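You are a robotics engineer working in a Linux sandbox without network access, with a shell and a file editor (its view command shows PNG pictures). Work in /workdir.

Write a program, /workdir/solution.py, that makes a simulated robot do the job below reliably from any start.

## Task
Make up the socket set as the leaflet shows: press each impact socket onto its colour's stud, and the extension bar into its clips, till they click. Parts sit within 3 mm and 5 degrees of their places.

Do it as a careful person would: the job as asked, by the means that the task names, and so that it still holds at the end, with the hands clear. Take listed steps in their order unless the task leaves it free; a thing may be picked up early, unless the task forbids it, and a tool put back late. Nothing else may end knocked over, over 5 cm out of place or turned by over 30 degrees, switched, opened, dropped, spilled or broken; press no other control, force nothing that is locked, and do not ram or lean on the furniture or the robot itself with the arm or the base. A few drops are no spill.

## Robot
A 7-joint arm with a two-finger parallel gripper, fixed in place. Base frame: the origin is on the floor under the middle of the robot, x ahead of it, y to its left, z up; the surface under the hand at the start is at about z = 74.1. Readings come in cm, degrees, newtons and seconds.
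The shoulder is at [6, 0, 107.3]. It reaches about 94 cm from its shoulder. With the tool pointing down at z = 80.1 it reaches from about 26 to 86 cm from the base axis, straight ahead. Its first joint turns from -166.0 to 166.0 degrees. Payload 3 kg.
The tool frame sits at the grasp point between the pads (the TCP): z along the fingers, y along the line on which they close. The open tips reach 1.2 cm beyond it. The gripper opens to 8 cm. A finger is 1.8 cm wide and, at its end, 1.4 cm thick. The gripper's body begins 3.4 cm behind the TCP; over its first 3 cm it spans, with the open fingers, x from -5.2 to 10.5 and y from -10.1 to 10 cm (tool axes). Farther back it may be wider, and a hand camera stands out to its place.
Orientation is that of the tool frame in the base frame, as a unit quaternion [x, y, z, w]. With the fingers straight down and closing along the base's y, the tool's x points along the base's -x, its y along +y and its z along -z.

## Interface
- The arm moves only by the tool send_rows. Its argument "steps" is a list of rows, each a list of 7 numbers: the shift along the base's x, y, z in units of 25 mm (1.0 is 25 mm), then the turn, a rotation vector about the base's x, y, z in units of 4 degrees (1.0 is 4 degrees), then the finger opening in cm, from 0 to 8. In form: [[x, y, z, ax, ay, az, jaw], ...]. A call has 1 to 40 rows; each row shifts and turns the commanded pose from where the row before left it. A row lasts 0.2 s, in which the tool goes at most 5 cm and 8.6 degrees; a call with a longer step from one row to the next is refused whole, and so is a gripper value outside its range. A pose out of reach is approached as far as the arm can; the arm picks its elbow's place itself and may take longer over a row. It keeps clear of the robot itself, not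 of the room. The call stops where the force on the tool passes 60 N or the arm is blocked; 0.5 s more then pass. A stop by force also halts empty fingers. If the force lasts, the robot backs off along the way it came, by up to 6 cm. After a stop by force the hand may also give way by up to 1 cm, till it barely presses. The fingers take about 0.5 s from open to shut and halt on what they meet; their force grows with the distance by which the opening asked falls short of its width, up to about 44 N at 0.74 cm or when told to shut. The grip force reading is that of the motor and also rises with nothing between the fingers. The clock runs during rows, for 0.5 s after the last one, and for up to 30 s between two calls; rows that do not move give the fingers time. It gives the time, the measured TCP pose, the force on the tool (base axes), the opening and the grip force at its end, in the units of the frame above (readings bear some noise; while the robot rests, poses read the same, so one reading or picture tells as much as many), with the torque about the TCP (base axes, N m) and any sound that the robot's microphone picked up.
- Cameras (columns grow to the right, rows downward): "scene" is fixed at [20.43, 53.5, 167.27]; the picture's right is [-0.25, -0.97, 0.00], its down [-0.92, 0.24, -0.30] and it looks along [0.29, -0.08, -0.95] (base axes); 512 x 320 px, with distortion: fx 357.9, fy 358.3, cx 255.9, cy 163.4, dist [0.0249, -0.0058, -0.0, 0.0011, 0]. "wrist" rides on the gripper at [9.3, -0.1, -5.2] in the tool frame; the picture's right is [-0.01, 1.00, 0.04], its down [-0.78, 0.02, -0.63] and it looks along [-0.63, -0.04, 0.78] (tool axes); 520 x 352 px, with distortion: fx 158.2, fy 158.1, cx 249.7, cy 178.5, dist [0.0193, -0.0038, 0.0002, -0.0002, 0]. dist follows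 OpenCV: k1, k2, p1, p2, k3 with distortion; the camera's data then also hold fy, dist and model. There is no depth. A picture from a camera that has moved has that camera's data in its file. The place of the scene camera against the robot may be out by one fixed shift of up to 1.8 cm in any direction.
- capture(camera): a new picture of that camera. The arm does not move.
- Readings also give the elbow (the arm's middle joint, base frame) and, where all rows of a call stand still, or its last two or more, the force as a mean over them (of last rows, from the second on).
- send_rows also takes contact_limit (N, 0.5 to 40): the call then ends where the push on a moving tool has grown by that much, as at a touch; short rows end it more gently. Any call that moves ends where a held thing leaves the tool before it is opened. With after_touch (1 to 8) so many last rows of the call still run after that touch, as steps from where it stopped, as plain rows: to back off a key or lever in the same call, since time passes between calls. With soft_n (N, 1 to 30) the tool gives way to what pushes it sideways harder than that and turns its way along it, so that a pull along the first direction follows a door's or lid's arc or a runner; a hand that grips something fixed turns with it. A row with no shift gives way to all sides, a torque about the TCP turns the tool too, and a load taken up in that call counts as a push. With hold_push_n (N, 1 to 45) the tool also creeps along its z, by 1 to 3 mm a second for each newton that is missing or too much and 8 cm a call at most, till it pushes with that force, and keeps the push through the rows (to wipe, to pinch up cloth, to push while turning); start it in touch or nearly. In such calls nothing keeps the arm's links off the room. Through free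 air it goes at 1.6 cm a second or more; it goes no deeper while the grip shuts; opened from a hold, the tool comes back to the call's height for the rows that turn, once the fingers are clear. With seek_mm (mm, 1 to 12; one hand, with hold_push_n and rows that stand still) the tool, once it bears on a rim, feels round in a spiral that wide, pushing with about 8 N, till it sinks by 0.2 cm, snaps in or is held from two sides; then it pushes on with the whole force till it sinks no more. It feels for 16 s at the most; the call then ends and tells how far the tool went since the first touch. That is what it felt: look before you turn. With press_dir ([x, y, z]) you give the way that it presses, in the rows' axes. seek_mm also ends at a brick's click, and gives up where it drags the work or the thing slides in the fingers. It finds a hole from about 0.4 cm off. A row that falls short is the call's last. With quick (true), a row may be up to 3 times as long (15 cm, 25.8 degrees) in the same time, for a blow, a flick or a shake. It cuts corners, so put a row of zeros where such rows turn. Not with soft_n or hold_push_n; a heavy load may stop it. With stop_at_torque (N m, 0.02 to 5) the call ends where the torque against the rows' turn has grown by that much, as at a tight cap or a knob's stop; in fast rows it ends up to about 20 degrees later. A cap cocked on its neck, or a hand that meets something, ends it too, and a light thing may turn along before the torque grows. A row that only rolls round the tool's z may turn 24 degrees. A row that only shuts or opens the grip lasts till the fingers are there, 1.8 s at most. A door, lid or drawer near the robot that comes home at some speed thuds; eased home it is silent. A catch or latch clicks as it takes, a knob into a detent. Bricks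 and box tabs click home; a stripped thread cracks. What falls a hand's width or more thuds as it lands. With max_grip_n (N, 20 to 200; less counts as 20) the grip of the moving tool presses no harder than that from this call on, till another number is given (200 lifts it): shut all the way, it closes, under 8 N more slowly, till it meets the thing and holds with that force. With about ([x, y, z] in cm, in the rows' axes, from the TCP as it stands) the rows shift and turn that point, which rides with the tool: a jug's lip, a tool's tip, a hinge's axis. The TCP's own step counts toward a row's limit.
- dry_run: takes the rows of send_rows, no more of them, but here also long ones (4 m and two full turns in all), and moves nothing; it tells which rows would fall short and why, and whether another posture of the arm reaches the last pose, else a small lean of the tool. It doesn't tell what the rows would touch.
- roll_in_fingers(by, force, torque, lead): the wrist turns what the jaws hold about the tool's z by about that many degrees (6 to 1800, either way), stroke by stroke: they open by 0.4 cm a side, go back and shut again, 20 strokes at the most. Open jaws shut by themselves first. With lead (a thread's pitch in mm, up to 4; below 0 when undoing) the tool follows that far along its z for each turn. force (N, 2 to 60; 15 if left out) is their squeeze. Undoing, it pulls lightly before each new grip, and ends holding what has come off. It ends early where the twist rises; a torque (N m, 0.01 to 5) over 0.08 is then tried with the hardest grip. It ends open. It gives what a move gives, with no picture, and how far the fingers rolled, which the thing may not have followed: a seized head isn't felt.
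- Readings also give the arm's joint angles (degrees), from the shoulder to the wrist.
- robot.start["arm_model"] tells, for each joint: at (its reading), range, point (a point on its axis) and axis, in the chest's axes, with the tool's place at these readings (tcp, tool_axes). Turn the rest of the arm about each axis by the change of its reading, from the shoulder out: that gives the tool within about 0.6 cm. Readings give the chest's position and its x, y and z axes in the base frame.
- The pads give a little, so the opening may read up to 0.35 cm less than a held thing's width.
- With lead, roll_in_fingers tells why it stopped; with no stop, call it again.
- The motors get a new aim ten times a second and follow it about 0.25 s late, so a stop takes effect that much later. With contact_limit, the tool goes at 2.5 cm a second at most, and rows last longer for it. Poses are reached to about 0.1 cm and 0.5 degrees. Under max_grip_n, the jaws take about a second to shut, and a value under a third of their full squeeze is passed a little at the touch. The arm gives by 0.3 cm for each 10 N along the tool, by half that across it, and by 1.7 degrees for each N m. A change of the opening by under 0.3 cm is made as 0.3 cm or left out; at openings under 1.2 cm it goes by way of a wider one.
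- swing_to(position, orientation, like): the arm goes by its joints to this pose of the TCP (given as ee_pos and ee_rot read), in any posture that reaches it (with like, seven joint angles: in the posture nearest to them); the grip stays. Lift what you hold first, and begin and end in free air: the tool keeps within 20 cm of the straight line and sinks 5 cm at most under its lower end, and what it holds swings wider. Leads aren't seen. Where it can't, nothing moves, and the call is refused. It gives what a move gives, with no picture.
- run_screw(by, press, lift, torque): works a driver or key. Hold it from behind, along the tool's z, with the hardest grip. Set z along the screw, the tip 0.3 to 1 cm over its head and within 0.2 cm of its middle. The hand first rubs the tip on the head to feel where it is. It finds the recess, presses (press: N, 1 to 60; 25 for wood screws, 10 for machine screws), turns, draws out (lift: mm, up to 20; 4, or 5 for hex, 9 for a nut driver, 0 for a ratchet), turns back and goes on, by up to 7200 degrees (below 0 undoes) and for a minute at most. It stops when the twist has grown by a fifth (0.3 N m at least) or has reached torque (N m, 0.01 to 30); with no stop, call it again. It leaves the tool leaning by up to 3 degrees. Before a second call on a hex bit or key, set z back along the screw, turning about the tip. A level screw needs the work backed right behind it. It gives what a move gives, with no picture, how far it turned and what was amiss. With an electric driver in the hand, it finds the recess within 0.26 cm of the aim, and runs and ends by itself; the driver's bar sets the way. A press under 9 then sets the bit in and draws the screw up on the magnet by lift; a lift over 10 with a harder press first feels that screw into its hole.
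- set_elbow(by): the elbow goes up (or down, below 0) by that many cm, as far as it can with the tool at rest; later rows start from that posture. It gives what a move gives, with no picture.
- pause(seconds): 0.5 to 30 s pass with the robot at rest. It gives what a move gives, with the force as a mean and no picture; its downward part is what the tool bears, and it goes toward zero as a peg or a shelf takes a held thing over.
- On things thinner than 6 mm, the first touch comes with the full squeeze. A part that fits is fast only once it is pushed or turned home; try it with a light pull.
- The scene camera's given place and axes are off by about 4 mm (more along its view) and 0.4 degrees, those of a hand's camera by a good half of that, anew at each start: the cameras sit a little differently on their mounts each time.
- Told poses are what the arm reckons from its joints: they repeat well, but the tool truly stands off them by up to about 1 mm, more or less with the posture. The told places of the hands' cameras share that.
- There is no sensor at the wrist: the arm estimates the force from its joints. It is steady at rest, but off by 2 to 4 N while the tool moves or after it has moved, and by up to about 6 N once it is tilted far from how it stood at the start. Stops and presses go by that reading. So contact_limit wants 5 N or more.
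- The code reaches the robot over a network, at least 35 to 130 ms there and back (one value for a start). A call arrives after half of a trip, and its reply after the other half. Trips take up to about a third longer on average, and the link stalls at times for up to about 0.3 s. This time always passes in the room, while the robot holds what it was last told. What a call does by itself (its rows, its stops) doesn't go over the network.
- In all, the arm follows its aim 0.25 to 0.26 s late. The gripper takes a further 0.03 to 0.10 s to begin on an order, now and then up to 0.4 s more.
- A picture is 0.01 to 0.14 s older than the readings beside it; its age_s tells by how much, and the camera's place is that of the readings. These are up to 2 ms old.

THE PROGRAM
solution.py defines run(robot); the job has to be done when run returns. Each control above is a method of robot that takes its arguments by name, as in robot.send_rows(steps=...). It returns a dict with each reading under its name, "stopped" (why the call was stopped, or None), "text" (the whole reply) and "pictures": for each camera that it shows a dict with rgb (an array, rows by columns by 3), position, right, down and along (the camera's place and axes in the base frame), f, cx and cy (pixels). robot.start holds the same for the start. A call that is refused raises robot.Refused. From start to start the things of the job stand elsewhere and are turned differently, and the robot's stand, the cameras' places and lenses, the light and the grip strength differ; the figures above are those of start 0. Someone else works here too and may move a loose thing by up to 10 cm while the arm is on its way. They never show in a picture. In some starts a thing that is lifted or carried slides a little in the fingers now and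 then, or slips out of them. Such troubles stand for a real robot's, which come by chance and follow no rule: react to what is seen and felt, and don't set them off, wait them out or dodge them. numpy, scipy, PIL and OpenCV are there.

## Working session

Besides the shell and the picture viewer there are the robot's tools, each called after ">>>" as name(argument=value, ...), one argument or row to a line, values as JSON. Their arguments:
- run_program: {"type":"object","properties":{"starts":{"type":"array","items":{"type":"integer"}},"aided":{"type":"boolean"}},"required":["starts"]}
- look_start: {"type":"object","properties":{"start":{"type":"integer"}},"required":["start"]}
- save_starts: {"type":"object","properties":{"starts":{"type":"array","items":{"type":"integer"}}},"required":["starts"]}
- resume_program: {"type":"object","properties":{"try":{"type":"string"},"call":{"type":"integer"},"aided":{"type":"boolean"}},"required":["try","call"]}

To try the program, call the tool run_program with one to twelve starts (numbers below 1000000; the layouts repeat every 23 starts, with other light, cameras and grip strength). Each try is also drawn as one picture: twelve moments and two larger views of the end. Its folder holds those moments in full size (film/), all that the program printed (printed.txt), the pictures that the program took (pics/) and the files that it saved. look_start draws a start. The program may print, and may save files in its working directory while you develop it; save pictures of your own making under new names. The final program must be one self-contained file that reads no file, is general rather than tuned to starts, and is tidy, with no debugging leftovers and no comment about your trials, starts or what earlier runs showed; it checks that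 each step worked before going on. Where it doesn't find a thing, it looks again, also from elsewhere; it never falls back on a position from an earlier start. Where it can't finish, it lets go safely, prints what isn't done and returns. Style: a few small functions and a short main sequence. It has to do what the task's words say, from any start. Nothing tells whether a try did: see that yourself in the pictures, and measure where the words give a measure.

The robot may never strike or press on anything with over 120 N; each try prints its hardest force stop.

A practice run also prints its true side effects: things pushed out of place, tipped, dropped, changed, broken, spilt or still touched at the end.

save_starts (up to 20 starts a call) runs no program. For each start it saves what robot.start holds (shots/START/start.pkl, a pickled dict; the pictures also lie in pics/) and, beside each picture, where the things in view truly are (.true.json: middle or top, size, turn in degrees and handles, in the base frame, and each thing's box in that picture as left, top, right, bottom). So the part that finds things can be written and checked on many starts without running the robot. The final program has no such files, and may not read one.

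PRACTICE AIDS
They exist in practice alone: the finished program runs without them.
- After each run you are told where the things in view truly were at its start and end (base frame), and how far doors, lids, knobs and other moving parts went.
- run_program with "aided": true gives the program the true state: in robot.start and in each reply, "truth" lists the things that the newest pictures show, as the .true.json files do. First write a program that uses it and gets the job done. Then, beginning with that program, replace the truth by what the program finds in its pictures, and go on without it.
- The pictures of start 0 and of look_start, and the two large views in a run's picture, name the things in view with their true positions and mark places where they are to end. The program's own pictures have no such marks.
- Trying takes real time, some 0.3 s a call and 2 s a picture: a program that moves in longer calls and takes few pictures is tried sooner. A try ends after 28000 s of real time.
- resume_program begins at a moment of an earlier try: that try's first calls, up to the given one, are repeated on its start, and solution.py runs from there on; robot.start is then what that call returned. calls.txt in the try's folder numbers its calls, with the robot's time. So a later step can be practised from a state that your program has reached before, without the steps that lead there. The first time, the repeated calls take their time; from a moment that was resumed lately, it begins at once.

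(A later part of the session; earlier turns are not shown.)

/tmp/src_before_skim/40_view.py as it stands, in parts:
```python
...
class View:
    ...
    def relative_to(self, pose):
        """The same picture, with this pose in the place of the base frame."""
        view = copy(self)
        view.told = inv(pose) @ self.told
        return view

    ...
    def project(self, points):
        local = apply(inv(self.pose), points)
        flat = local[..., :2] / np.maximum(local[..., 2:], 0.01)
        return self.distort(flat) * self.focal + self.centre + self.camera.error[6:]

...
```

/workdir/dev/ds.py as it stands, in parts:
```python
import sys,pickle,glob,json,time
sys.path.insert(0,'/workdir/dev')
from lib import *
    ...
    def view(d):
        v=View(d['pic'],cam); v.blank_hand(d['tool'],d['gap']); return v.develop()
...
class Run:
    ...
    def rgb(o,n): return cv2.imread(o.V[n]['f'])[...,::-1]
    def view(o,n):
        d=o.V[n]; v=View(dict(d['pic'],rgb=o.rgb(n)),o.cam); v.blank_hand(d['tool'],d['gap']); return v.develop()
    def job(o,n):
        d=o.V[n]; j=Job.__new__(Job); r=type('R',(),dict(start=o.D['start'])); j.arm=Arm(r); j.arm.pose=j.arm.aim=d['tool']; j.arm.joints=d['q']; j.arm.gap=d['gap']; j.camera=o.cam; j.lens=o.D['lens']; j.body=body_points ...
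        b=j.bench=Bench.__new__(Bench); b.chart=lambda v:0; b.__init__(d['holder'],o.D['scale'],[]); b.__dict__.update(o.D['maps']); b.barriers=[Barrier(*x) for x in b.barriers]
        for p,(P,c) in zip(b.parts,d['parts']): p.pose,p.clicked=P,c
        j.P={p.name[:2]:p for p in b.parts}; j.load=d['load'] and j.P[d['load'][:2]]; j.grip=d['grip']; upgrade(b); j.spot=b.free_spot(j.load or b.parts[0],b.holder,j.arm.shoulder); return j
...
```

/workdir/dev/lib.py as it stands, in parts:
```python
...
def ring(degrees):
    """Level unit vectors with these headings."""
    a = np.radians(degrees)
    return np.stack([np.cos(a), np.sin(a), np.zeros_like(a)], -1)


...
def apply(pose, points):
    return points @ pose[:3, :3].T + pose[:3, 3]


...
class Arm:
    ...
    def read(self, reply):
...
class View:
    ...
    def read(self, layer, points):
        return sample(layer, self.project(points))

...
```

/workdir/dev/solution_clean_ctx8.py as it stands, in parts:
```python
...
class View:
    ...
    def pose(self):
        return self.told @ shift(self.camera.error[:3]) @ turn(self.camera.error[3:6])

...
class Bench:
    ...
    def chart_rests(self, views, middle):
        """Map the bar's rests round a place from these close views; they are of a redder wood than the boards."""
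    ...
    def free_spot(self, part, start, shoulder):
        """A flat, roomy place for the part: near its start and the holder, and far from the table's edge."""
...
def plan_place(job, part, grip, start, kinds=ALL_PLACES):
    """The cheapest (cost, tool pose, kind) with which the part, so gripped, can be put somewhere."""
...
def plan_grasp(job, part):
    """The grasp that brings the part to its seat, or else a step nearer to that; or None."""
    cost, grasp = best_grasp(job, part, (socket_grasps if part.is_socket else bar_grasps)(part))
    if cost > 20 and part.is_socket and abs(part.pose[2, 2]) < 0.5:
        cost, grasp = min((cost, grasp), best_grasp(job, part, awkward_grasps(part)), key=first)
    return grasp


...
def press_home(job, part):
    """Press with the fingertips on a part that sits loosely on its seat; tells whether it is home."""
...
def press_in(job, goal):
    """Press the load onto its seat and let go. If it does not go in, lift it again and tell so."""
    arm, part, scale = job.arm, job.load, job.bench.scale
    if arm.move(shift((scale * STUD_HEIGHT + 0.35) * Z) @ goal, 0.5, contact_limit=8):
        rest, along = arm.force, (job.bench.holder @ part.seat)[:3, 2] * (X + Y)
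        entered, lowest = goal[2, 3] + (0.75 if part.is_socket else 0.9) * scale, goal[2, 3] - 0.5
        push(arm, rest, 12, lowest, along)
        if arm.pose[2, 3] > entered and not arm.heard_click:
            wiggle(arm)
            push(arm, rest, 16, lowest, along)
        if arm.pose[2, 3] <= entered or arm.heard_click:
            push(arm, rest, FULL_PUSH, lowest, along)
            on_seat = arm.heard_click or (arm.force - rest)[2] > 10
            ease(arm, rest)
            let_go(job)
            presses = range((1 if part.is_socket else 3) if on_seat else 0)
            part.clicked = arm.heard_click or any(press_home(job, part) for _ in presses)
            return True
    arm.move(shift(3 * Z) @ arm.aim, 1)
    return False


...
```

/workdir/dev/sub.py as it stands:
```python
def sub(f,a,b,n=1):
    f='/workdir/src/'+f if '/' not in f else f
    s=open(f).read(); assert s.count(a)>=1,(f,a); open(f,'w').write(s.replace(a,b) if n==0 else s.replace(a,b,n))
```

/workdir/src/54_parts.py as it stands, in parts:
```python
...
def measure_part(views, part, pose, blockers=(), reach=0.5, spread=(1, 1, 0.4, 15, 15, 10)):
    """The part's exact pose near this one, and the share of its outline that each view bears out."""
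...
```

```bash
cd /workdir; cat > dev/t31.py <<'EOF'
import glob,re,sys,numpy as np
f=lambda s:np.array([float(x) for x in s.split()])
for d in sorted(sum([glob.glob('/workdir/runs/'+a) for a in sys.argv[1:]],[])):
    try: L=open(d+'/log.txt').read().split('\n')
    except Exception: continue
    on=False; out=[]; last=None
    for l in L:
        if ' grasp ' in l: on=' grasp ex' in l; g=re.search(r'grip \[(.*?)\] \[(.*?)\]',l); out+=['|%+d'%round(f(g[2])[0])] if on else []
        m=re.search(r'^ *(\d+) .* hand (\S+) \[(.*?)\] ang (\S+) roll (\S+) .* ax\[(.*?)\] err\[(.*?)\]',l)
        if on and m and m[1]!=last:
            last=m[1]; s=np.sign(f(g[2])[0]); e=f(m[7])@f(m[6]); dl=s*f(m[3])[0]
            out.append('sh%s d%+.2f roll%+.0f prior%+.2f fit%+.2f;'%(m[2],dl,float(m[5]),e-dl,e))
    if out: print(d[-11:].strip('/').replace('_start','/'),' '.join(out)[:170])
EOF
python3 dev/t31.py '034*' '04[0-37]*'; grep -n "def measure_part" -B32 -A22 src/54_parts.py; cat dev/t21.py
```

```text
034/20 |-1 sh0.77 d+0.06 roll-33 prior+0.07 fit+0.13;
034/21 |-1 sh0.88 d+0.00 roll+1 prior+0.08 fit+0.08;
034/22 |-1 sh0.92 d-0.07 roll-9 prior+0.07 fit+0.00;
034/28 |-1 sh0.90 d-0.10 roll-0 prior+0.11 fit+0.01;
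034/3 |-1 sh0.92 d-0.07 roll+3 prior+0.05 fit-0.02;
034/8 |-1 sh0.76 d+0.11 roll+2 prior+0.04 fit+0.15;
040/40 |-1 sh0.95 d+0.02 roll-1 prior-0.01 fit+0.01;
040/41 |-1 sh0.79 d-0.23 roll+5 prior+0.05 fit-0.18;
040/42 |-1 |+1 sh0.92 d-0.30 roll-28 prior-0.09 fit-0.39;
040/43 |-1 sh0.86 d-0.07 roll-1 prior+0.02 fit-0.05;
040/44 |-1 sh0.85 d-0.07 roll+2 prior+0.10 fit+0.03;
040/45 |-1 sh0.87 d+0.06 roll-3 prior-0.04 fit+0.02;
040/46 |-1 sh0.92 d+0.05 roll-5 prior+0.09 fit+0.14;
040/47 |+1 sh1.00 d-0.46 roll-28 prior+0.11 fit-0.35; |-1 sh0.76 d-0.00 roll-17 prior+0.03 fit+0.03;
040/49 |-1 sh0.96 d+0.06 roll-1 prior-0.05 fit+0.01;
041/52 |-1 sh0.97 d+0.10 roll-1 prior-0.17 fit-0.07; |-1 sh0.97 d-0.00 roll-29 prior-0.01 fit-0.01;
041/54 |-1 sh0.85 d-0.12 roll-2 prior+0.13 fit+0.01;
041/55 |-1 sh0.94 d-0.04 roll+3 prior+0.07 fit+0.03;
041/56 |-1 sh0.92 d-0.00 roll-2 prior+0.15 fit+0.15;
041/57 |-1 sh0.86 d-0.06 roll-4 prior+0.08 fit+0.02;
041/58 |-1 sh0.95 d-0.08 roll-5 prior+0.06 fit-0.02;
041/59 |-1 sh0.78 d-0.10 roll+27 prior+0.70 fit+0.60; |-1 sh0.89 d+0.01 roll-13 prior+0.04 fit+0.05;
042/42 |-1 |-1 sh0.94 d+0.30 roll-29 prior+0.14 fit+0.44; |-1 sh0.85 d+0.10 roll+14 prior-0.07 fit+0.03;
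042/43 |-1 sh0.75 d+0.15 roll-14 prior-0.04 fit+0.11;
042/44 |-1 sh0.89 d-0.11 roll-1 prior+0.13 fit+0.02;
042/48 |-1 sh0.84 d+0.04 roll-15 prior+0.05 fit+0.09;
042/50 |-1 sh0.94 d-0.07 roll-24 prior+0.03 fit-0.04; |-1 sh0.80 d+0.03 roll-27 prior+0.11 fit+0.14;
042/53 |-1 |-1 sh0.87 d-0.04 roll+2 prior+0.04 fit+0.00;
042/58 |-1 sh0.90 d-0.05 roll+15 prior+0.01 fit-0.04;
042/60 |-1 sh0.75 d-0.13 roll+37 prior-0.03 fit-0.16;
042/61 |-1 sh0.96 d-0.04 roll+1 prior+0.01 fit-0.03; |-1 sh0.90 d-0.03 roll-2 prior+0.05 fit+0.02;
043/62 |+1 sh0.92 d-0.24 roll+3 prior-0.11 fit-0.35;
043/63 |-1 sh0.97 d+0.02 roll-6 prior-0.03 fit-0.01;
043/64 |-1 sh0.91 d-0.09 roll+9 prior-0.07 fit-0.16;
043/66 |-1 sh0.73 d+0.07 roll-8 prior+0.09 fit+0.16;
043/67 |-1 sh0.89 d+0.06 roll-0 prior-0.11 fit-0.05;
043/68 |-1 sh0.92 d+0.03 roll-12 prior-0.06 fit-0.03;
043/69 |-1 sh0.97 d+0.05 roll-4 prior-0.08 fit-0.03;
043/70 |+1 sh0.88 d-0.12 roll+19 prior+0.07 fit-0.05; |-1 sh0.87 d+0.04 roll+14 prior-0.12 fit-0.08;
043/71 |+1 sh0.85 d-0.05 roll+18 prior-0.11 fit-0.16;
043/72 |-1 sh0.89 d-0.02 roll-16 prior+0.02 fit-0.00;
043/73 |-1 sh0.94 d-0.45 roll+3 prior+0.62 fit+0.17; |-1 sh0.92 d-0.02 roll+8 prior+0.01 fit-0.01;
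047/81 |-1 sh0.90 d-0.67 roll-20 prior+0.63 fit-0.04;
047/84 |-1 sh0.94 d+0.14 roll+12 prior-0.09 fit+0.05; |-1 sh0.88 d-0.09 roll-7 prior+0.20 fit+0.11;
047/85 |+1 sh0.92 d-0.38 roll-32 prior-0.06 fit-0.44; |-1 sh0.88 d+0.01 roll-14 prior+0.02 fit+0.03; |-1 sh0.93 d+0.02 roll-1 prior+0.09 fit+0.11;
133-                                  np.zeros(6), reaches, lambda values: values / spread, blur,
134-                                  blockers=blockers, lightness=lightness)
135-    return placed(values), on_edge
136-
137-
138-def find_roll(views, part, pose):
139-    """The pose, rolled round the part's axis as the polygons on its ends and the numbers on a socket show.
140-    A number is printed at each corner of the square hole."""
141-    rolls, around = np.arange(0, 180, 2), np.arange(0, 360, 2)
142-    merit = np.zeros(len(rolls))
143-    for view in views:
144-        eye = apply(inv(pose), view.eye)
145-        for end, shape in zip((-part.length / 2, part.length / 2), part.ends):
146-            openness = unit(eye - end * Z)[2] * np.sign(end)
147-            if openness > 0.2:
148-                rim = [polygon(*shape, end)]
149-                outlines = np.concatenate([place_outlines(pose @ turn(roll * Z), rim) for roll in rolls])
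150-                contrast = contrast_across(view, outlines, np.arange(-2, 2.1, 0.5), 1)[2][:, 4]
151-                strength = known_mean(np.sqrt(contrast).reshape(len(rolls), -1))
152-                merit += openness * (strength - strength.mean()) / (strength.mean() + 0.02)
153-        if part.is_socket:
154-            wall = hoops(part.radius, part.length * np.linspace(-0.37, -0.14, 8), around)
155-            ink = np.log(view.read(view.value, apply(pose, wall)).reshape(8, -1).max(0))
156-            weight = np.isfinite(ink) * ramp(np.sum(unit(eye - wall[:len(around)]) * ring(around), 1), 0.25, 0.8)
157-            from_corner = part.radius * np.radians(abs(wrap(around - rolls[:, None] - 45, 90)))
158-            numbers = ramp(from_corner / part.ends[0][1], 1.15, 0.85)
159-            shading = np.c_[np.ones(len(around)), ring(around)[:, :2]] * weight[:, None]
160-            flatten = (np.eye(len(around)) - shading @ np.linalg.pinv(shading)) * weight
161-            merit += weight.max() * unit(numbers @ flatten.T) @ unit(flatten @ np.nan_to_num(ink))
162-    return pose @ turn(rolls[merit.argmax()] * Z)
163-
164-
165:def measure_part(views, part, pose, blockers=(), reach=0.5, spread=(1, 1, 0.4, 15, 15, 10)):
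166-    """The part's exact pose near this one, and the share of its outline that each view bears out."""
167-    for reaches in ((reach, 0.7 * reach), (0.3, 0.2)):
168-        pose, _ = fit_part(views, part, pose, reaches, spread, blockers)
169-    pose, sight = find_roll(views, part, pose), unit(pose[:3, 3] - views[0].eye)
170-    fits = [fit_part(views, part, shift(depth * sight) @ pose, (0.17, 0.14, 0.12), spread, blockers, rolled=True)
171-            for depth in ((0, -0.5, 0.5) if len(views) == 1 else (0,))]
172-    return max(fits, key=lambda fit: fit[1].sum())
173-
174-
175-def gather_leads(bench, views, part):
176-    """The poses at which these distant views seem to show the part, the likeliest first."""
177-    hits = [(score, pose, index) for index, view in enumerate(views)
178-            for score, pose in spot_part(view, part, bench.table, bench.holder[:3, 3], 70)
179-            if bench.has_room(part, pose, -0.7)]
180-    if not hits:
181-        return []
182-    scores, poses, sources = map(np.array, zip(*hits))
183-    near = norm(poses[:, None, :2, 3] - poses[:, :2, 3]) < 2
184-    support = sum((near * scores * (sources == source)).max(1) for source in set(sources)) + scores / 100
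185-    leads = []
186-    for i in np.argsort(-support):
187-        if support[i] > 0.04 and all(norm((poses[i] - lead)[:2, 3]) > 6 for lead in leads):
# bar in hand: errors for several priors
from ds import *
C=[]
for r in sorted(glob.glob('/workdir/runs/02[578]_*')+glob.glob('/workdir/runs/03[13-9]_*')+glob.glob('/workdir/runs/04*')):
    try: R=Run(r.split('/')[-1])
    except Exception as e: continue
    last=-99
    for n,d in R.V.items():
        if d.get('load')=='extension bar' and d['gap']>1 and 'extension bar' in d['all']:
            if n-last>25: C.append((r.split('/')[-1],n,R,d))
            last=n
if __name__=='__main__':
    ims=[]
    for name,n,R,d in C:
        v=R.view(n); p=R.parts['ex']; t=apply(inv(d['tool']),np.array(d['all']['extension bar']['centre'])); s='%s %d plan %s'%(name[:3]+name[9:],n,(d['grip'][:3,3]-t).round(1))
        for reach,sp in ((.5,(.3,.1,.3,4,4,10)),(.5,(.3,.03,.03,1,.5,10)),(.3,(.3,.03,.03,1,.5,10))):
            P,sh=measure_part([v.relative_to(d['tool'])],p,d['grip'],reach=reach,spread=sp); s+=' | %.2f %s %.0f'%(sh[0],(P[:3,3]-t).round(2),angle(P[:3,2],d['grip'][:3,2]))
        print(s.replace('  ',' ').replace('  ',' '))
        ims.append(R.rgb(n)[90:352,170:330])
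    ims+= [0*ims[0]]*(-len(ims)%9)
    cv2.imwrite('/workdir/v/a.png',np.vstack([np.hstack(ims[i:i+9]) for i in range(0,len(ims),9)])[...,::-1])
```

```bash
cd /workdir; cat > dev/t32.py <<'EOF'
from ds import *
ims=[]
for r in ('047_start85','040_start42','040_start47','043_start62','043_start70','042_start42'):
    R=Run(r)
    n,d=next((n,d) for n,d in R.V.items() if d.get('load')=='extension bar' and d['gap']>1)
    v=R.view(n).relative_to(d['tool']); p=R.parts['ex']
    P,sh=measure_part([v],p,d['grip'],spread=(0.3,0.04,0.04,1,0.6,10))
    im=cv2.resize(np.ascontiguousarray(R.rgb(n)[...,::-1]),None,fx=3,fy=3,interpolation=cv2.INTER_CUBIC)
    for Q,c in ((d['grip'],(0,255,0)),(P,(0,0,255))):
        for z,rad in ((-7,1.2),(-4.6,1.2),(5.7,.8),(7,.66)):
            for u in v.project(apply(Q,rad*ring(np.arange(0,360,30))+z*Z)):
                if np.isfinite(u).all(): cv2.circle(im,(int(u[0]*3+1),int(u[1]*3+1)),1,c,-1)
    cx=int(v.project(d['grip'][None,:3,3])[0,0]*3)
    ims.append(im[330:,cx-105:cx+105])
cv2.imwrite('/workdir/v/a.png',np.hstack(ims))
EOF
rm -f v/a.png; grep -n "    def " src/40_view.py; cd dev && python3 t32.py; cd ..; sed -n 105,135p src/54_parts.py; grep -n "def plan_grasp" -A32 src/70_plan.py; grep -n "^def .*grasps\|^def .*grips" -A24 src/70_plan.py | head -60
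```

```text
26:    def __init__(self):
29:    def learn_white(self, colours, share):
40:    def __init__(self, picture, camera):
49:    def pose(self):
53:    def eye(self):
56:    def relative_to(self, pose):
62:    def distort(self, flat):
69:    def project(self, points):
74:    def rays(self, pixels):
80:    def zoom(self, points):
84:    def read(self, layer, points):
87:    def cover(self, points):
93:    def blank_hand(self, tool, jaw):
102:    def develop(self):
111:    def likeness(self, colour):
        axes = np.repeat(ring(np.arange(0, 360, 6)), 9, 0)
        seen = axes * np.tile(np.linspace(-6, 4, 9), 60)[:, None] + 0 * rays
    heights = ground + np.array([part.rest_height(axis) for axis in axes]) + seen[..., 2]
    middles = view.eye + rays * ((heights - view.eye[2]) / rays[..., 2])[..., None] - seen
    if not len(rays):
        return []
    scores = rate([view], part, middles.reshape(-1, 3), np.tile(axes, (len(rays), 1))).reshape(len(rays), -1)
    seeds = np.argsort(-scores.max(1))[:3 * count, None]
    ways = np.c_[np.argsort(-scores, 1)[seeds[:, 0], :3], 0 * seeds]  # the best three, and the first
    scores, middles, axes = improve([view], part, middles[seeds, ways].reshape(-1, 3), axes[ways.ravel()])
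    found = []
    for i in np.argsort(-scores):
        if all(norm(middles[i] - pose[:3, 3]) > 1.5 or axes[i] @ pose[:3, 2] < 0.7 for _, pose in found):
            found.append((scores[i], frame(middles[i], axes[i])))
    return found[:count]


def fit_part(views, part, pose, reaches, spread, blockers=(), rolled=False):
    """The pose, near this one, at which the part's outline lies on the edges, and the share of it that does in
    each view. The spread tells how far it may be off: along the base's x, y and z, and in swing, lean and roll."""
    level = frame(pose[:3, 3], pose[:3, 2])
    shapes = {view: part_outline(part, apply(inv(pose), view.eye), rolled) for view in views}

    def placed(values):
        return shift(values[:3]) @ level @ turn(values[3:]) @ inv(level) @ pose

    blur, lightness = (0.9, 0.4) if part.is_socket else (1.4, 0.12)  # the shiny bar shows mostly by its colour
    values, on_edge = fit_outline(views, lambda values, view: place_outlines(placed(values), [shapes[view]]),
                                  np.zeros(6), reaches, lambda values: values / spread, blur,
                                  blockers=blockers, lightness=lightness)
    return placed(values), on_edge
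259:def plan_grasp(job, part):
260-    """The grasp that brings the part to its seat, or else a step nearer to that; or None."""
261-    cost, grasp = best_grasp(job, part, (socket_grasps if part.is_socket else bar_grasps)(part))
262-    if cost > 20 and part.is_socket and abs(part.pose[2, 2]) < 0.5:
263-        cost, grasp = min((cost, grasp), best_grasp(job, part, awkward_grasps(part)), key=first)
264-    return grasp
265-
266-
267-def plan_touch(job, part, point, stroke=np.zeros(3)):
268-    """The cheapest (cost, tool pose) that sets the fingertips on this point of a part, with room for a stroke."""
269-    poses = [shift(point + FINGERTIP * Z) @ turn(spin * Z) @ DOWN for spin in range(0, 360, 15)]
270-    costs = effort(job.arm, job.arm.aim, poses)
271-    for share in np.linspace(0, 1, 1 + int(norm(stroke))):
272-        costs += pose_cost(job, shift(share * stroke) @ poses, job.arm.jaw, part)
273-    return min(zip(costs, poses), key=first)
274-
275-
276-def plan_nudge(job, part):
277-    """The (tool pose, stroke) with which the fingertips draw a part to where it can be taken; or None."""
278-    pose, hull = part.pose, apply(part.pose, part.hull())
279-    top = pose[:3, 3] + (part.rest_height(pose[:3, 2]) if part.is_socket else part.thickness / 2) * Z
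280-    for length in (3, 6, 9):
281-        options = [(np.inf, None)]
282-        for stroke in length * ring(heading(pose[:3, 2]) + np.arange(0, 360, 45)):
283-            cost, touch = plan_touch(job, part, top, stroke)
284-            swept = hull + np.linspace(stroke / length, stroke, length)[:, None] + 0.3 * Z
285-            if cost < np.inf and job.bench.gap(swept, part).min() > -0.3:
286-                part.pose = shift(stroke) @ pose
287-                grasp, part.pose = plan_grasp(job, part), pose
288-                options += [(grasp.cost, (touch, stroke))] if grasp else []
289-        if best := min(options, key=first)[1]:
290-            return best
291-    return None
132:def socket_grasps(part):
133-    """Yields grasps across the socket from all sides: near its top where that helps to stand it up."""
134-    base = part.pose if part.pose[2, 2] > 0.9 else frame(part.pose[:3, 3], part.pose[:3, 2])
135-    top = part.length / 2 - 0.7
136-    slants = (0, 15, 30, 40, 45, 50, 60, 70, 77, 90, 110, 130, 135, 140, 160, 180)
137-    for around, slant, flip in product(range(0, 360, 15), slants, (0, 180)):
138-        side, hand = base @ turn(around * Z), turn(slant * Y) @ DOWN @ turn(flip * Z)
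139-        if (side @ hand)[2, 2] < -0.58 and (slant % 180 or not flip):
140-            along = top if slant < 80 else -top if part.pose[2, 2] < -0.5 else 0
141-            for out in (0, 0.3, 0.6, 0.9) if slant % 180 else (0,):
142-                pose = side @ shift([out, 0, along]) @ hand
143-                yield Grasp(pose, inv(pose) @ part.pose, part.thickness, out + 8 * (out > 0.7))
144-
145-
146:def awkward_grasps(part):
147-    """Yields more grasps for a lying socket: by its ends, off its middle, and askew, from
148-    where it swings into line as the fingers shut."""
149-    level = frame(part.pose[:3, 3], part.pose[:3, 2])
150-    outline = grid([0], np.linspace(-1, 1, 15) * part.radius, np.linspace(-0.5, 0.5, 21) * part.length)
151-    hands = [turn(slant * Y) @ DOWN @ turn(flip * Z) for slant in range(40, 141, 10) for flip in (0, 180)]
152-    by_sides = product([0], (0, -20, 20, -30, 30, -40, 40), np.linspace(-1.5, 1.5, 7), (0, -15, 15))
153-    by_ends = product([90], (0, -12, 12, -24, 24), np.linspace(-0.8, 0.8, 5) * part.radius, (0, -6, 6))
154-    for (square, skew, aside, bank), out in product([*by_sides, *by_ends], (0.3, 0.65)):
155-        aligned, askew = (level @ turn(way * X) @ shift([out, 0, aside]) for way in (square, square + skew))
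156-        points = apply(inv(askew) @ level, outline)
157-        across = points[abs(points[:, 2]) < 1.3, 1]
158-        askew = askew @ shift((across.min() + across.max()) / 2 * Y) @ turn(bank * Z)
159-        held = inv(aligned if square else aligned @ turn(bank * Z)) @ part.pose
160-        cost = 1 + abs(skew) / 3 + 2 * aside ** 2 + out + (1 + abs(bank) / 2 if square else abs(bank) / 15)
161-        yield from (Grasp(askew @ hand, hand.T @ held, round(np.ptp(across), 1), cost) for hand in hands)
162-
163-
164:def bar_grasps(part):
165-    """Yields grasps across the shaft, best at its middle and with the thick end toward the camera."""
166-    level = frame(part.pose[:3, 3], part.pose[:3, 2])
167-    for around, slant, flip, along, out in product(range(-33, 34, 11), range(50, 131, 20), (0, 180),
168-                                                   (-0.2, -3.0, 2.0, 4.0), (0.35, 0.65)):
169-        hand = turn(slant * Y) @ DOWN @ turn(flip * Z)
170-        pose = level @ turn(around * Z) @ shift([out, 0, along]) @ hand
171-        cost = abs(around) / 5 + abs(slant - 90) / 15 + abs(along + 0.5) + out + (0 if hand[2, 0] < 0 else 1.5)
172-        yield Grasp(pose, inv(pose) @ part.pose, part.thickness, cost)
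173-
174-
175:def rate_grasps(job, part, grasps):
176-    """Those of the grasps that are feasible, with some play in the jaws, the cheapest first."""
177-    poses, grips, spans, costs = map(np.array, zip(*grasps))
178-    costs = costs + effort(job.arm, job.arm.aim, poses)
179-    for failed in part.failed_grasps:
180-        costs += 8 * ramp(norm(turn_of(poses @ inv(failed))), 50, 0) * ramp(norm((poses - failed)[:, :3, 3]), 2.5, 1)
181-    grasps = []
182-    for span, (play, price) in product(set(spans), ((1.6, 0), (0.8, 1))):
183-        same = np.nonzero(spans == span)[0]
184-        total = costs[same] + price + pose_cost(job, poses[same], span + play)
185-        grasps += [Grasp(poses[i], grips[i], span + play, cost) for i, cost in zip(same, total) if cost < np.inf]
186-    return sorted(grasps, key=lambda grasp: grasp.cost)
187-
188-
189-def seat_places(job, part, grip):
190-    """Yields (part pose, cost) for the ways in which the part fits its seat."""
191-    if not part.is_socket and abs(inv(grip)[2, 3]) > 0.9:
```

View /workdir/v/a.png

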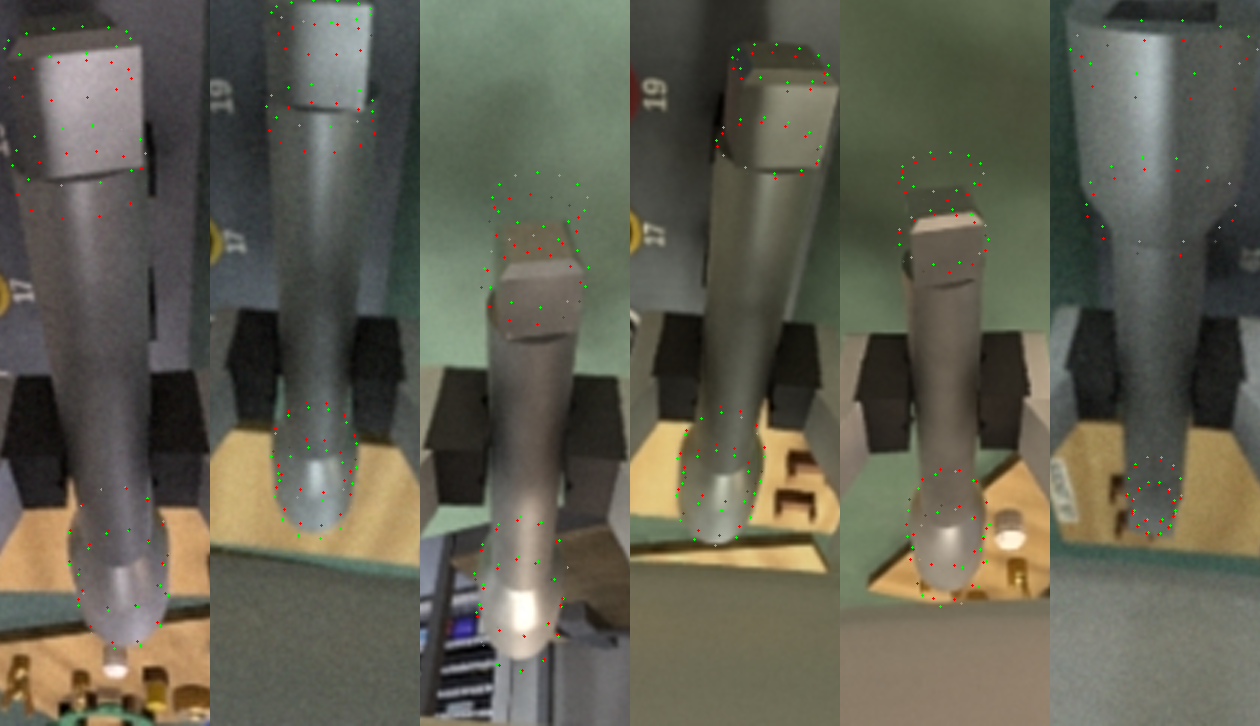

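```bash
cd /workdir && cat dev/t22.py; grep -n "def best_grasp" -A22 src/70_plan.py; for d in runs/03[1-4]_* runs/04[0-37]_*; do grep -h 'press_home ex' $d/log.txt 2>/dev/null | awk '{printf "%s ", substr($6,1,1)} END {if (NR) print ""}'; done | sort | uniq -c
```

```text
# spots and plan chains for the lying sockets, from logged moments
from ds import *
from multiprocessing import Pool
def one(r):
    R=Run(r); L=open(R.dir+'/log.txt').read().split('\n'); seen=set(); out=r[4:]+':'; im=None
    for l in L:
        w=l.split()
        if ' grasp ' in l and w[3] in ('15','17','19','21','ex') and w[3] not in seen:
            seen.add(w[3]); n=[k for k in R.V if k>int(w[0])][0]; j=R.job(n); b=j.bench; p=j.P[w[3]]
            px=lambda p:tuple(int(x) for x in ((p[:2]-MAP_CORNER)/CELL)[::-1])
            if im is None:
                im=np.zeros(MAP_SHAPE+(3,),np.uint8); im[b.bare]=(60,120,60); im[b.board_distance<0]=(80,140,200); im[b.foreign_distance<0]=(40,60,160); im[b.holder_gap(b.cells)<0.1]=(120,120,120)
                for q,P in b.placed(): cv2.line(im,px(apply(P,q.length/2*Z)),px(apply(P,-q.length/2*Z)),(255,255,255),5)
            if w[3]=='ex': b.chart_rests([R.view(k) for k in [k for k in R.V if k<n][-2:]],p.pose[:3,3])
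            j.spot=b.free_spot(p,p.pose,j.arm.shoulder); g=plan_grasp(j,p)
            if g is None: out+=' %s NONE'%w[3]; continue
            c,T,k=plan_place(j,p,g.grip,g.pose); out+=' %s %.0f+%.0f%s'%(w[3],g.cost,c,k.__name__[:2])
            if k is not seat_places:
                cv2.circle(im,px(j.spot),6,(0,0,255) if p.is_socket else (255,0,0),2); p.pose=T@g.grip; g=plan_grasp(j,p); out+=' >%.0f e%.0f'%(g.cost if g else -1,b.read_map(b.edge_distance,j.spot[None])[0])
            out+=' |'
    return out,cv2.resize(im[::-1,::-1][60:320,40:460],None,fx=.7,fy=.7,interpolation=cv2.INTER_AREA) if im is not None else None
if __name__=='__main__':
    O=Pool(2).map(one,[f.split('/')[-1] for a in sys.argv[1:] for f in sorted(glob.glob('/workdir/runs/'+a))],1)
    for o,_ in O: print(o)
    ims=[i for _,i in O if i is not None]; ims+=[0*ims[0]]*(-len(ims)%5)
    cv2.imwrite('/workdir/v/a.png',np.vstack([np.hstack(ims[i:i+5]) for i in range(0,len(ims),5)]))
244:def best_grasp(job, part, grasps):
245-    """The (cost, grasp) that is cheapest along with the place to which it can bring the part."""
246-    least, best, tried = np.inf, None, Counter()
247-    for grasp in rate_grasps(job, part, grasps):
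248-        family = tuple(np.round(grasp.grip[:3, 2:] * [10, 4]).ravel())
249-        if grasp.cost >= least or sum(tried.values()) > (250 if best else 800):
250-            break
251-        if tried[family] < (2 if part.is_socket and grasp.grip[2, 2] > -0.9 else 24):
252-            before = pose_cost(job, [backed_off(grasp.pose, way) for way in (1.5, 3, STANDOFF)], grasp.jaw).max()
253-            tried[family] += before < np.inf
254-            cost = grasp.cost + before / 4 + plan_place(job, part, grasp.grip, grasp.pose)[0]
255-            least, best = min((least, best), (cost, grasp), key=first)
256-    return least, best
257-
258-
259-def plan_grasp(job, part):
260-    """The grasp that brings the part to its seat, or else a step nearer to that; or None."""
261-    cost, grasp = best_grasp(job, part, (socket_grasps if part.is_socket else bar_grasps)(part))
262-    if cost > 20 and part.is_socket and abs(part.pose[2, 2]) < 0.5:
263-        cost, grasp = min((cost, grasp), best_grasp(job, part, awkward_grasps(part)), key=first)
264-    return grasp
265-
266-
      1 F F F 
      1 F F F T 
      5 T 
```

```bash
cd /workdir && cat > dev/t33.py <<'EOF'
# bar grasp choice, from logged moments (last bar grasp of each run)
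from ds import *
from multiprocessing import Pool
def one(r):
    R=Run(r); L=open(R.dir+'/log.txt').read().split('\n'); out=r[9:]+':'
    for l in [l for l in L if ' grasp ex' in l][:2]:
        n=[k for k in R.V if k>int(l.split()[0])][0]; j=R.job(n); b=j.bench; p=j.P['ex']
        b.chart_rests([R.view(k) for k in [k for k in R.V if k<n][-2:]],p.pose[:3,3])
        j.spot=b.free_spot(p,p.pose,j.arm.shoulder); g=plan_grasp(j,p)
        if g is None: out+=' NONE'; continue
        c,T,k=plan_place(j,p,g.grip,g.pose); out+=' %+d %.1f+%.1f%s'%(round(g.grip[0,2]),g.cost,c,k.__name__[:2])
    return out
if __name__=='__main__':
    print(' | '.join(Pool(2).map(one,[f.split('/')[-1] for a in sys.argv[1:] for f in sorted(glob.glob('/workdir/runs/'+a))],1)))
EOF
cd dev; python3 t33.py '041*' '042*' '043*' '047_start85'; cd ..
python3 - <<'EOF'
import sys; sys.path.insert(0,'/workdir/dev')
from sub import sub
sub('70_plan.py','(0 if hand[2, 0] < 0 else 1.5)','(0 if hand[2, 0] < 0 else 5)')
sub('85_handle.py','''            presses = range((1 if part.is_socket else 3) if on_seat else 0)
            part.clicked = arm.heard_click or any(press_home(job, part) for _ in presses)
''','''            presses = range((1 if part.is_socket else 2) if on_seat else 0)
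            part.clicked = arm.heard_click or any(press_home(job, part) for _ in presses)
''')
EOF
dev/build.sh; diff solution.py dev/solution_clean_ctx8.py; cd dev; python3 t33.py '041*' '042*' '043*' '047_start85'
```

```text
52: -1 9.1+17.3ly -1 1.3+0.7se | 53: | 54: -1 1.0+0.6se | 55: -1 0.7+0.7se | 56: -1 1.0+1.2se | 57: -1 1.0+0.4se | 58: -1 7.2+6.1se | 59: -1 11.5+17.8ly -1 1.6+0.6se | 42: -1 0.7+0.5se -1 0.8+0.5se | 43: -1 1.0+0.5se | 44: -1 0.7+0.5se | 48: -1 1.0+1.5se | 50: -1 6.3+17.2ly -1 1.4+0.3se | 53: -1 6.6+17.2ly -1 2.3+0.6se | 57: | 58: -1 11.8+0.5se | 60: -1 17.2+0.8se | 61: -1 6.6+17.3ly -1 1.2+1.0se | 62: +1 2.2+0.5se | 63: -1 0.7+0.7se | 64: -1 0.7+4.4se | 65: | 66: -1 0.7+0.6se | 67: -1 1.0+0.4se | 68: -1 0.7+0.7se | 69: -1 0.7+0.5se | 70: +1 7.1+17.4ly -1 1.8+0.9se | 71: +1 2.2+1.0se | 72: -1 0.7+0.7se | 73: -1 5.3+17.2ly -1 1.7+0.5se | 85: +1 2.2+0.5se -1 1.0+0.0se
1259c1259
<         cost = abs(around) / 5 + abs(slant - 90) / 15 + abs(along + 0.5) + out + (0 if hand[2, 0] < 0 else 5)
---
>         cost = abs(around) / 5 + abs(slant - 90) / 15 + abs(along + 0.5) + out + (0 if hand[2, 0] < 0 else 1.5)
1705c1705
<             presses = range((1 if part.is_socket else 2) if on_seat else 0)
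---
>             presses = range((1 if part.is_socket else 3) if on_seat else 0)
52: -1 9.1+17.3ly -1 1.3+0.7se | 53: | 54: -1 1.0+0.6se | 55: -1 0.7+0.7se | 56: -1 1.0+1.2se | 57: -1 1.0+0.4se | 58: -1 7.2+6.1se | 59: -1 11.5+17.8ly -1 1.6+0.6se | 42: -1 0.7+0.5se -1 0.8+0.5se | 43: -1 1.0+0.5se | 44: -1 0.7+0.5se | 48: -1 1.0+1.5se | 50: -1 6.3+17.2ly -1 1.4+0.3se | 53: -1 6.6+17.2ly -1 2.3+0.6se | 57: | 58: -1 11.8+0.5se | 60: -1 17.2+0.8se | 61: -1 6.6+17.3ly -1 1.2+1.0se | 62: -1 4.6+0.5se | 63: -1 0.7+0.7se | 64: -1 0.7+4.4se | 65: | 66: -1 0.7+0.6se | 67: -1 1.0+0.4se | 68: -1 0.7+0.7se | 69: -1 0.7+0.5se | 70: -1 8.0+18.0ly -1 1.8+0.9se | 71: -1 1.1+2.9se | 72: -1 0.7+0.7se | 73: -1 5.3+17.2ly -1 1.7+0.5se | 85: -1 3.0+0.5se -1 1.0+0.0se
```

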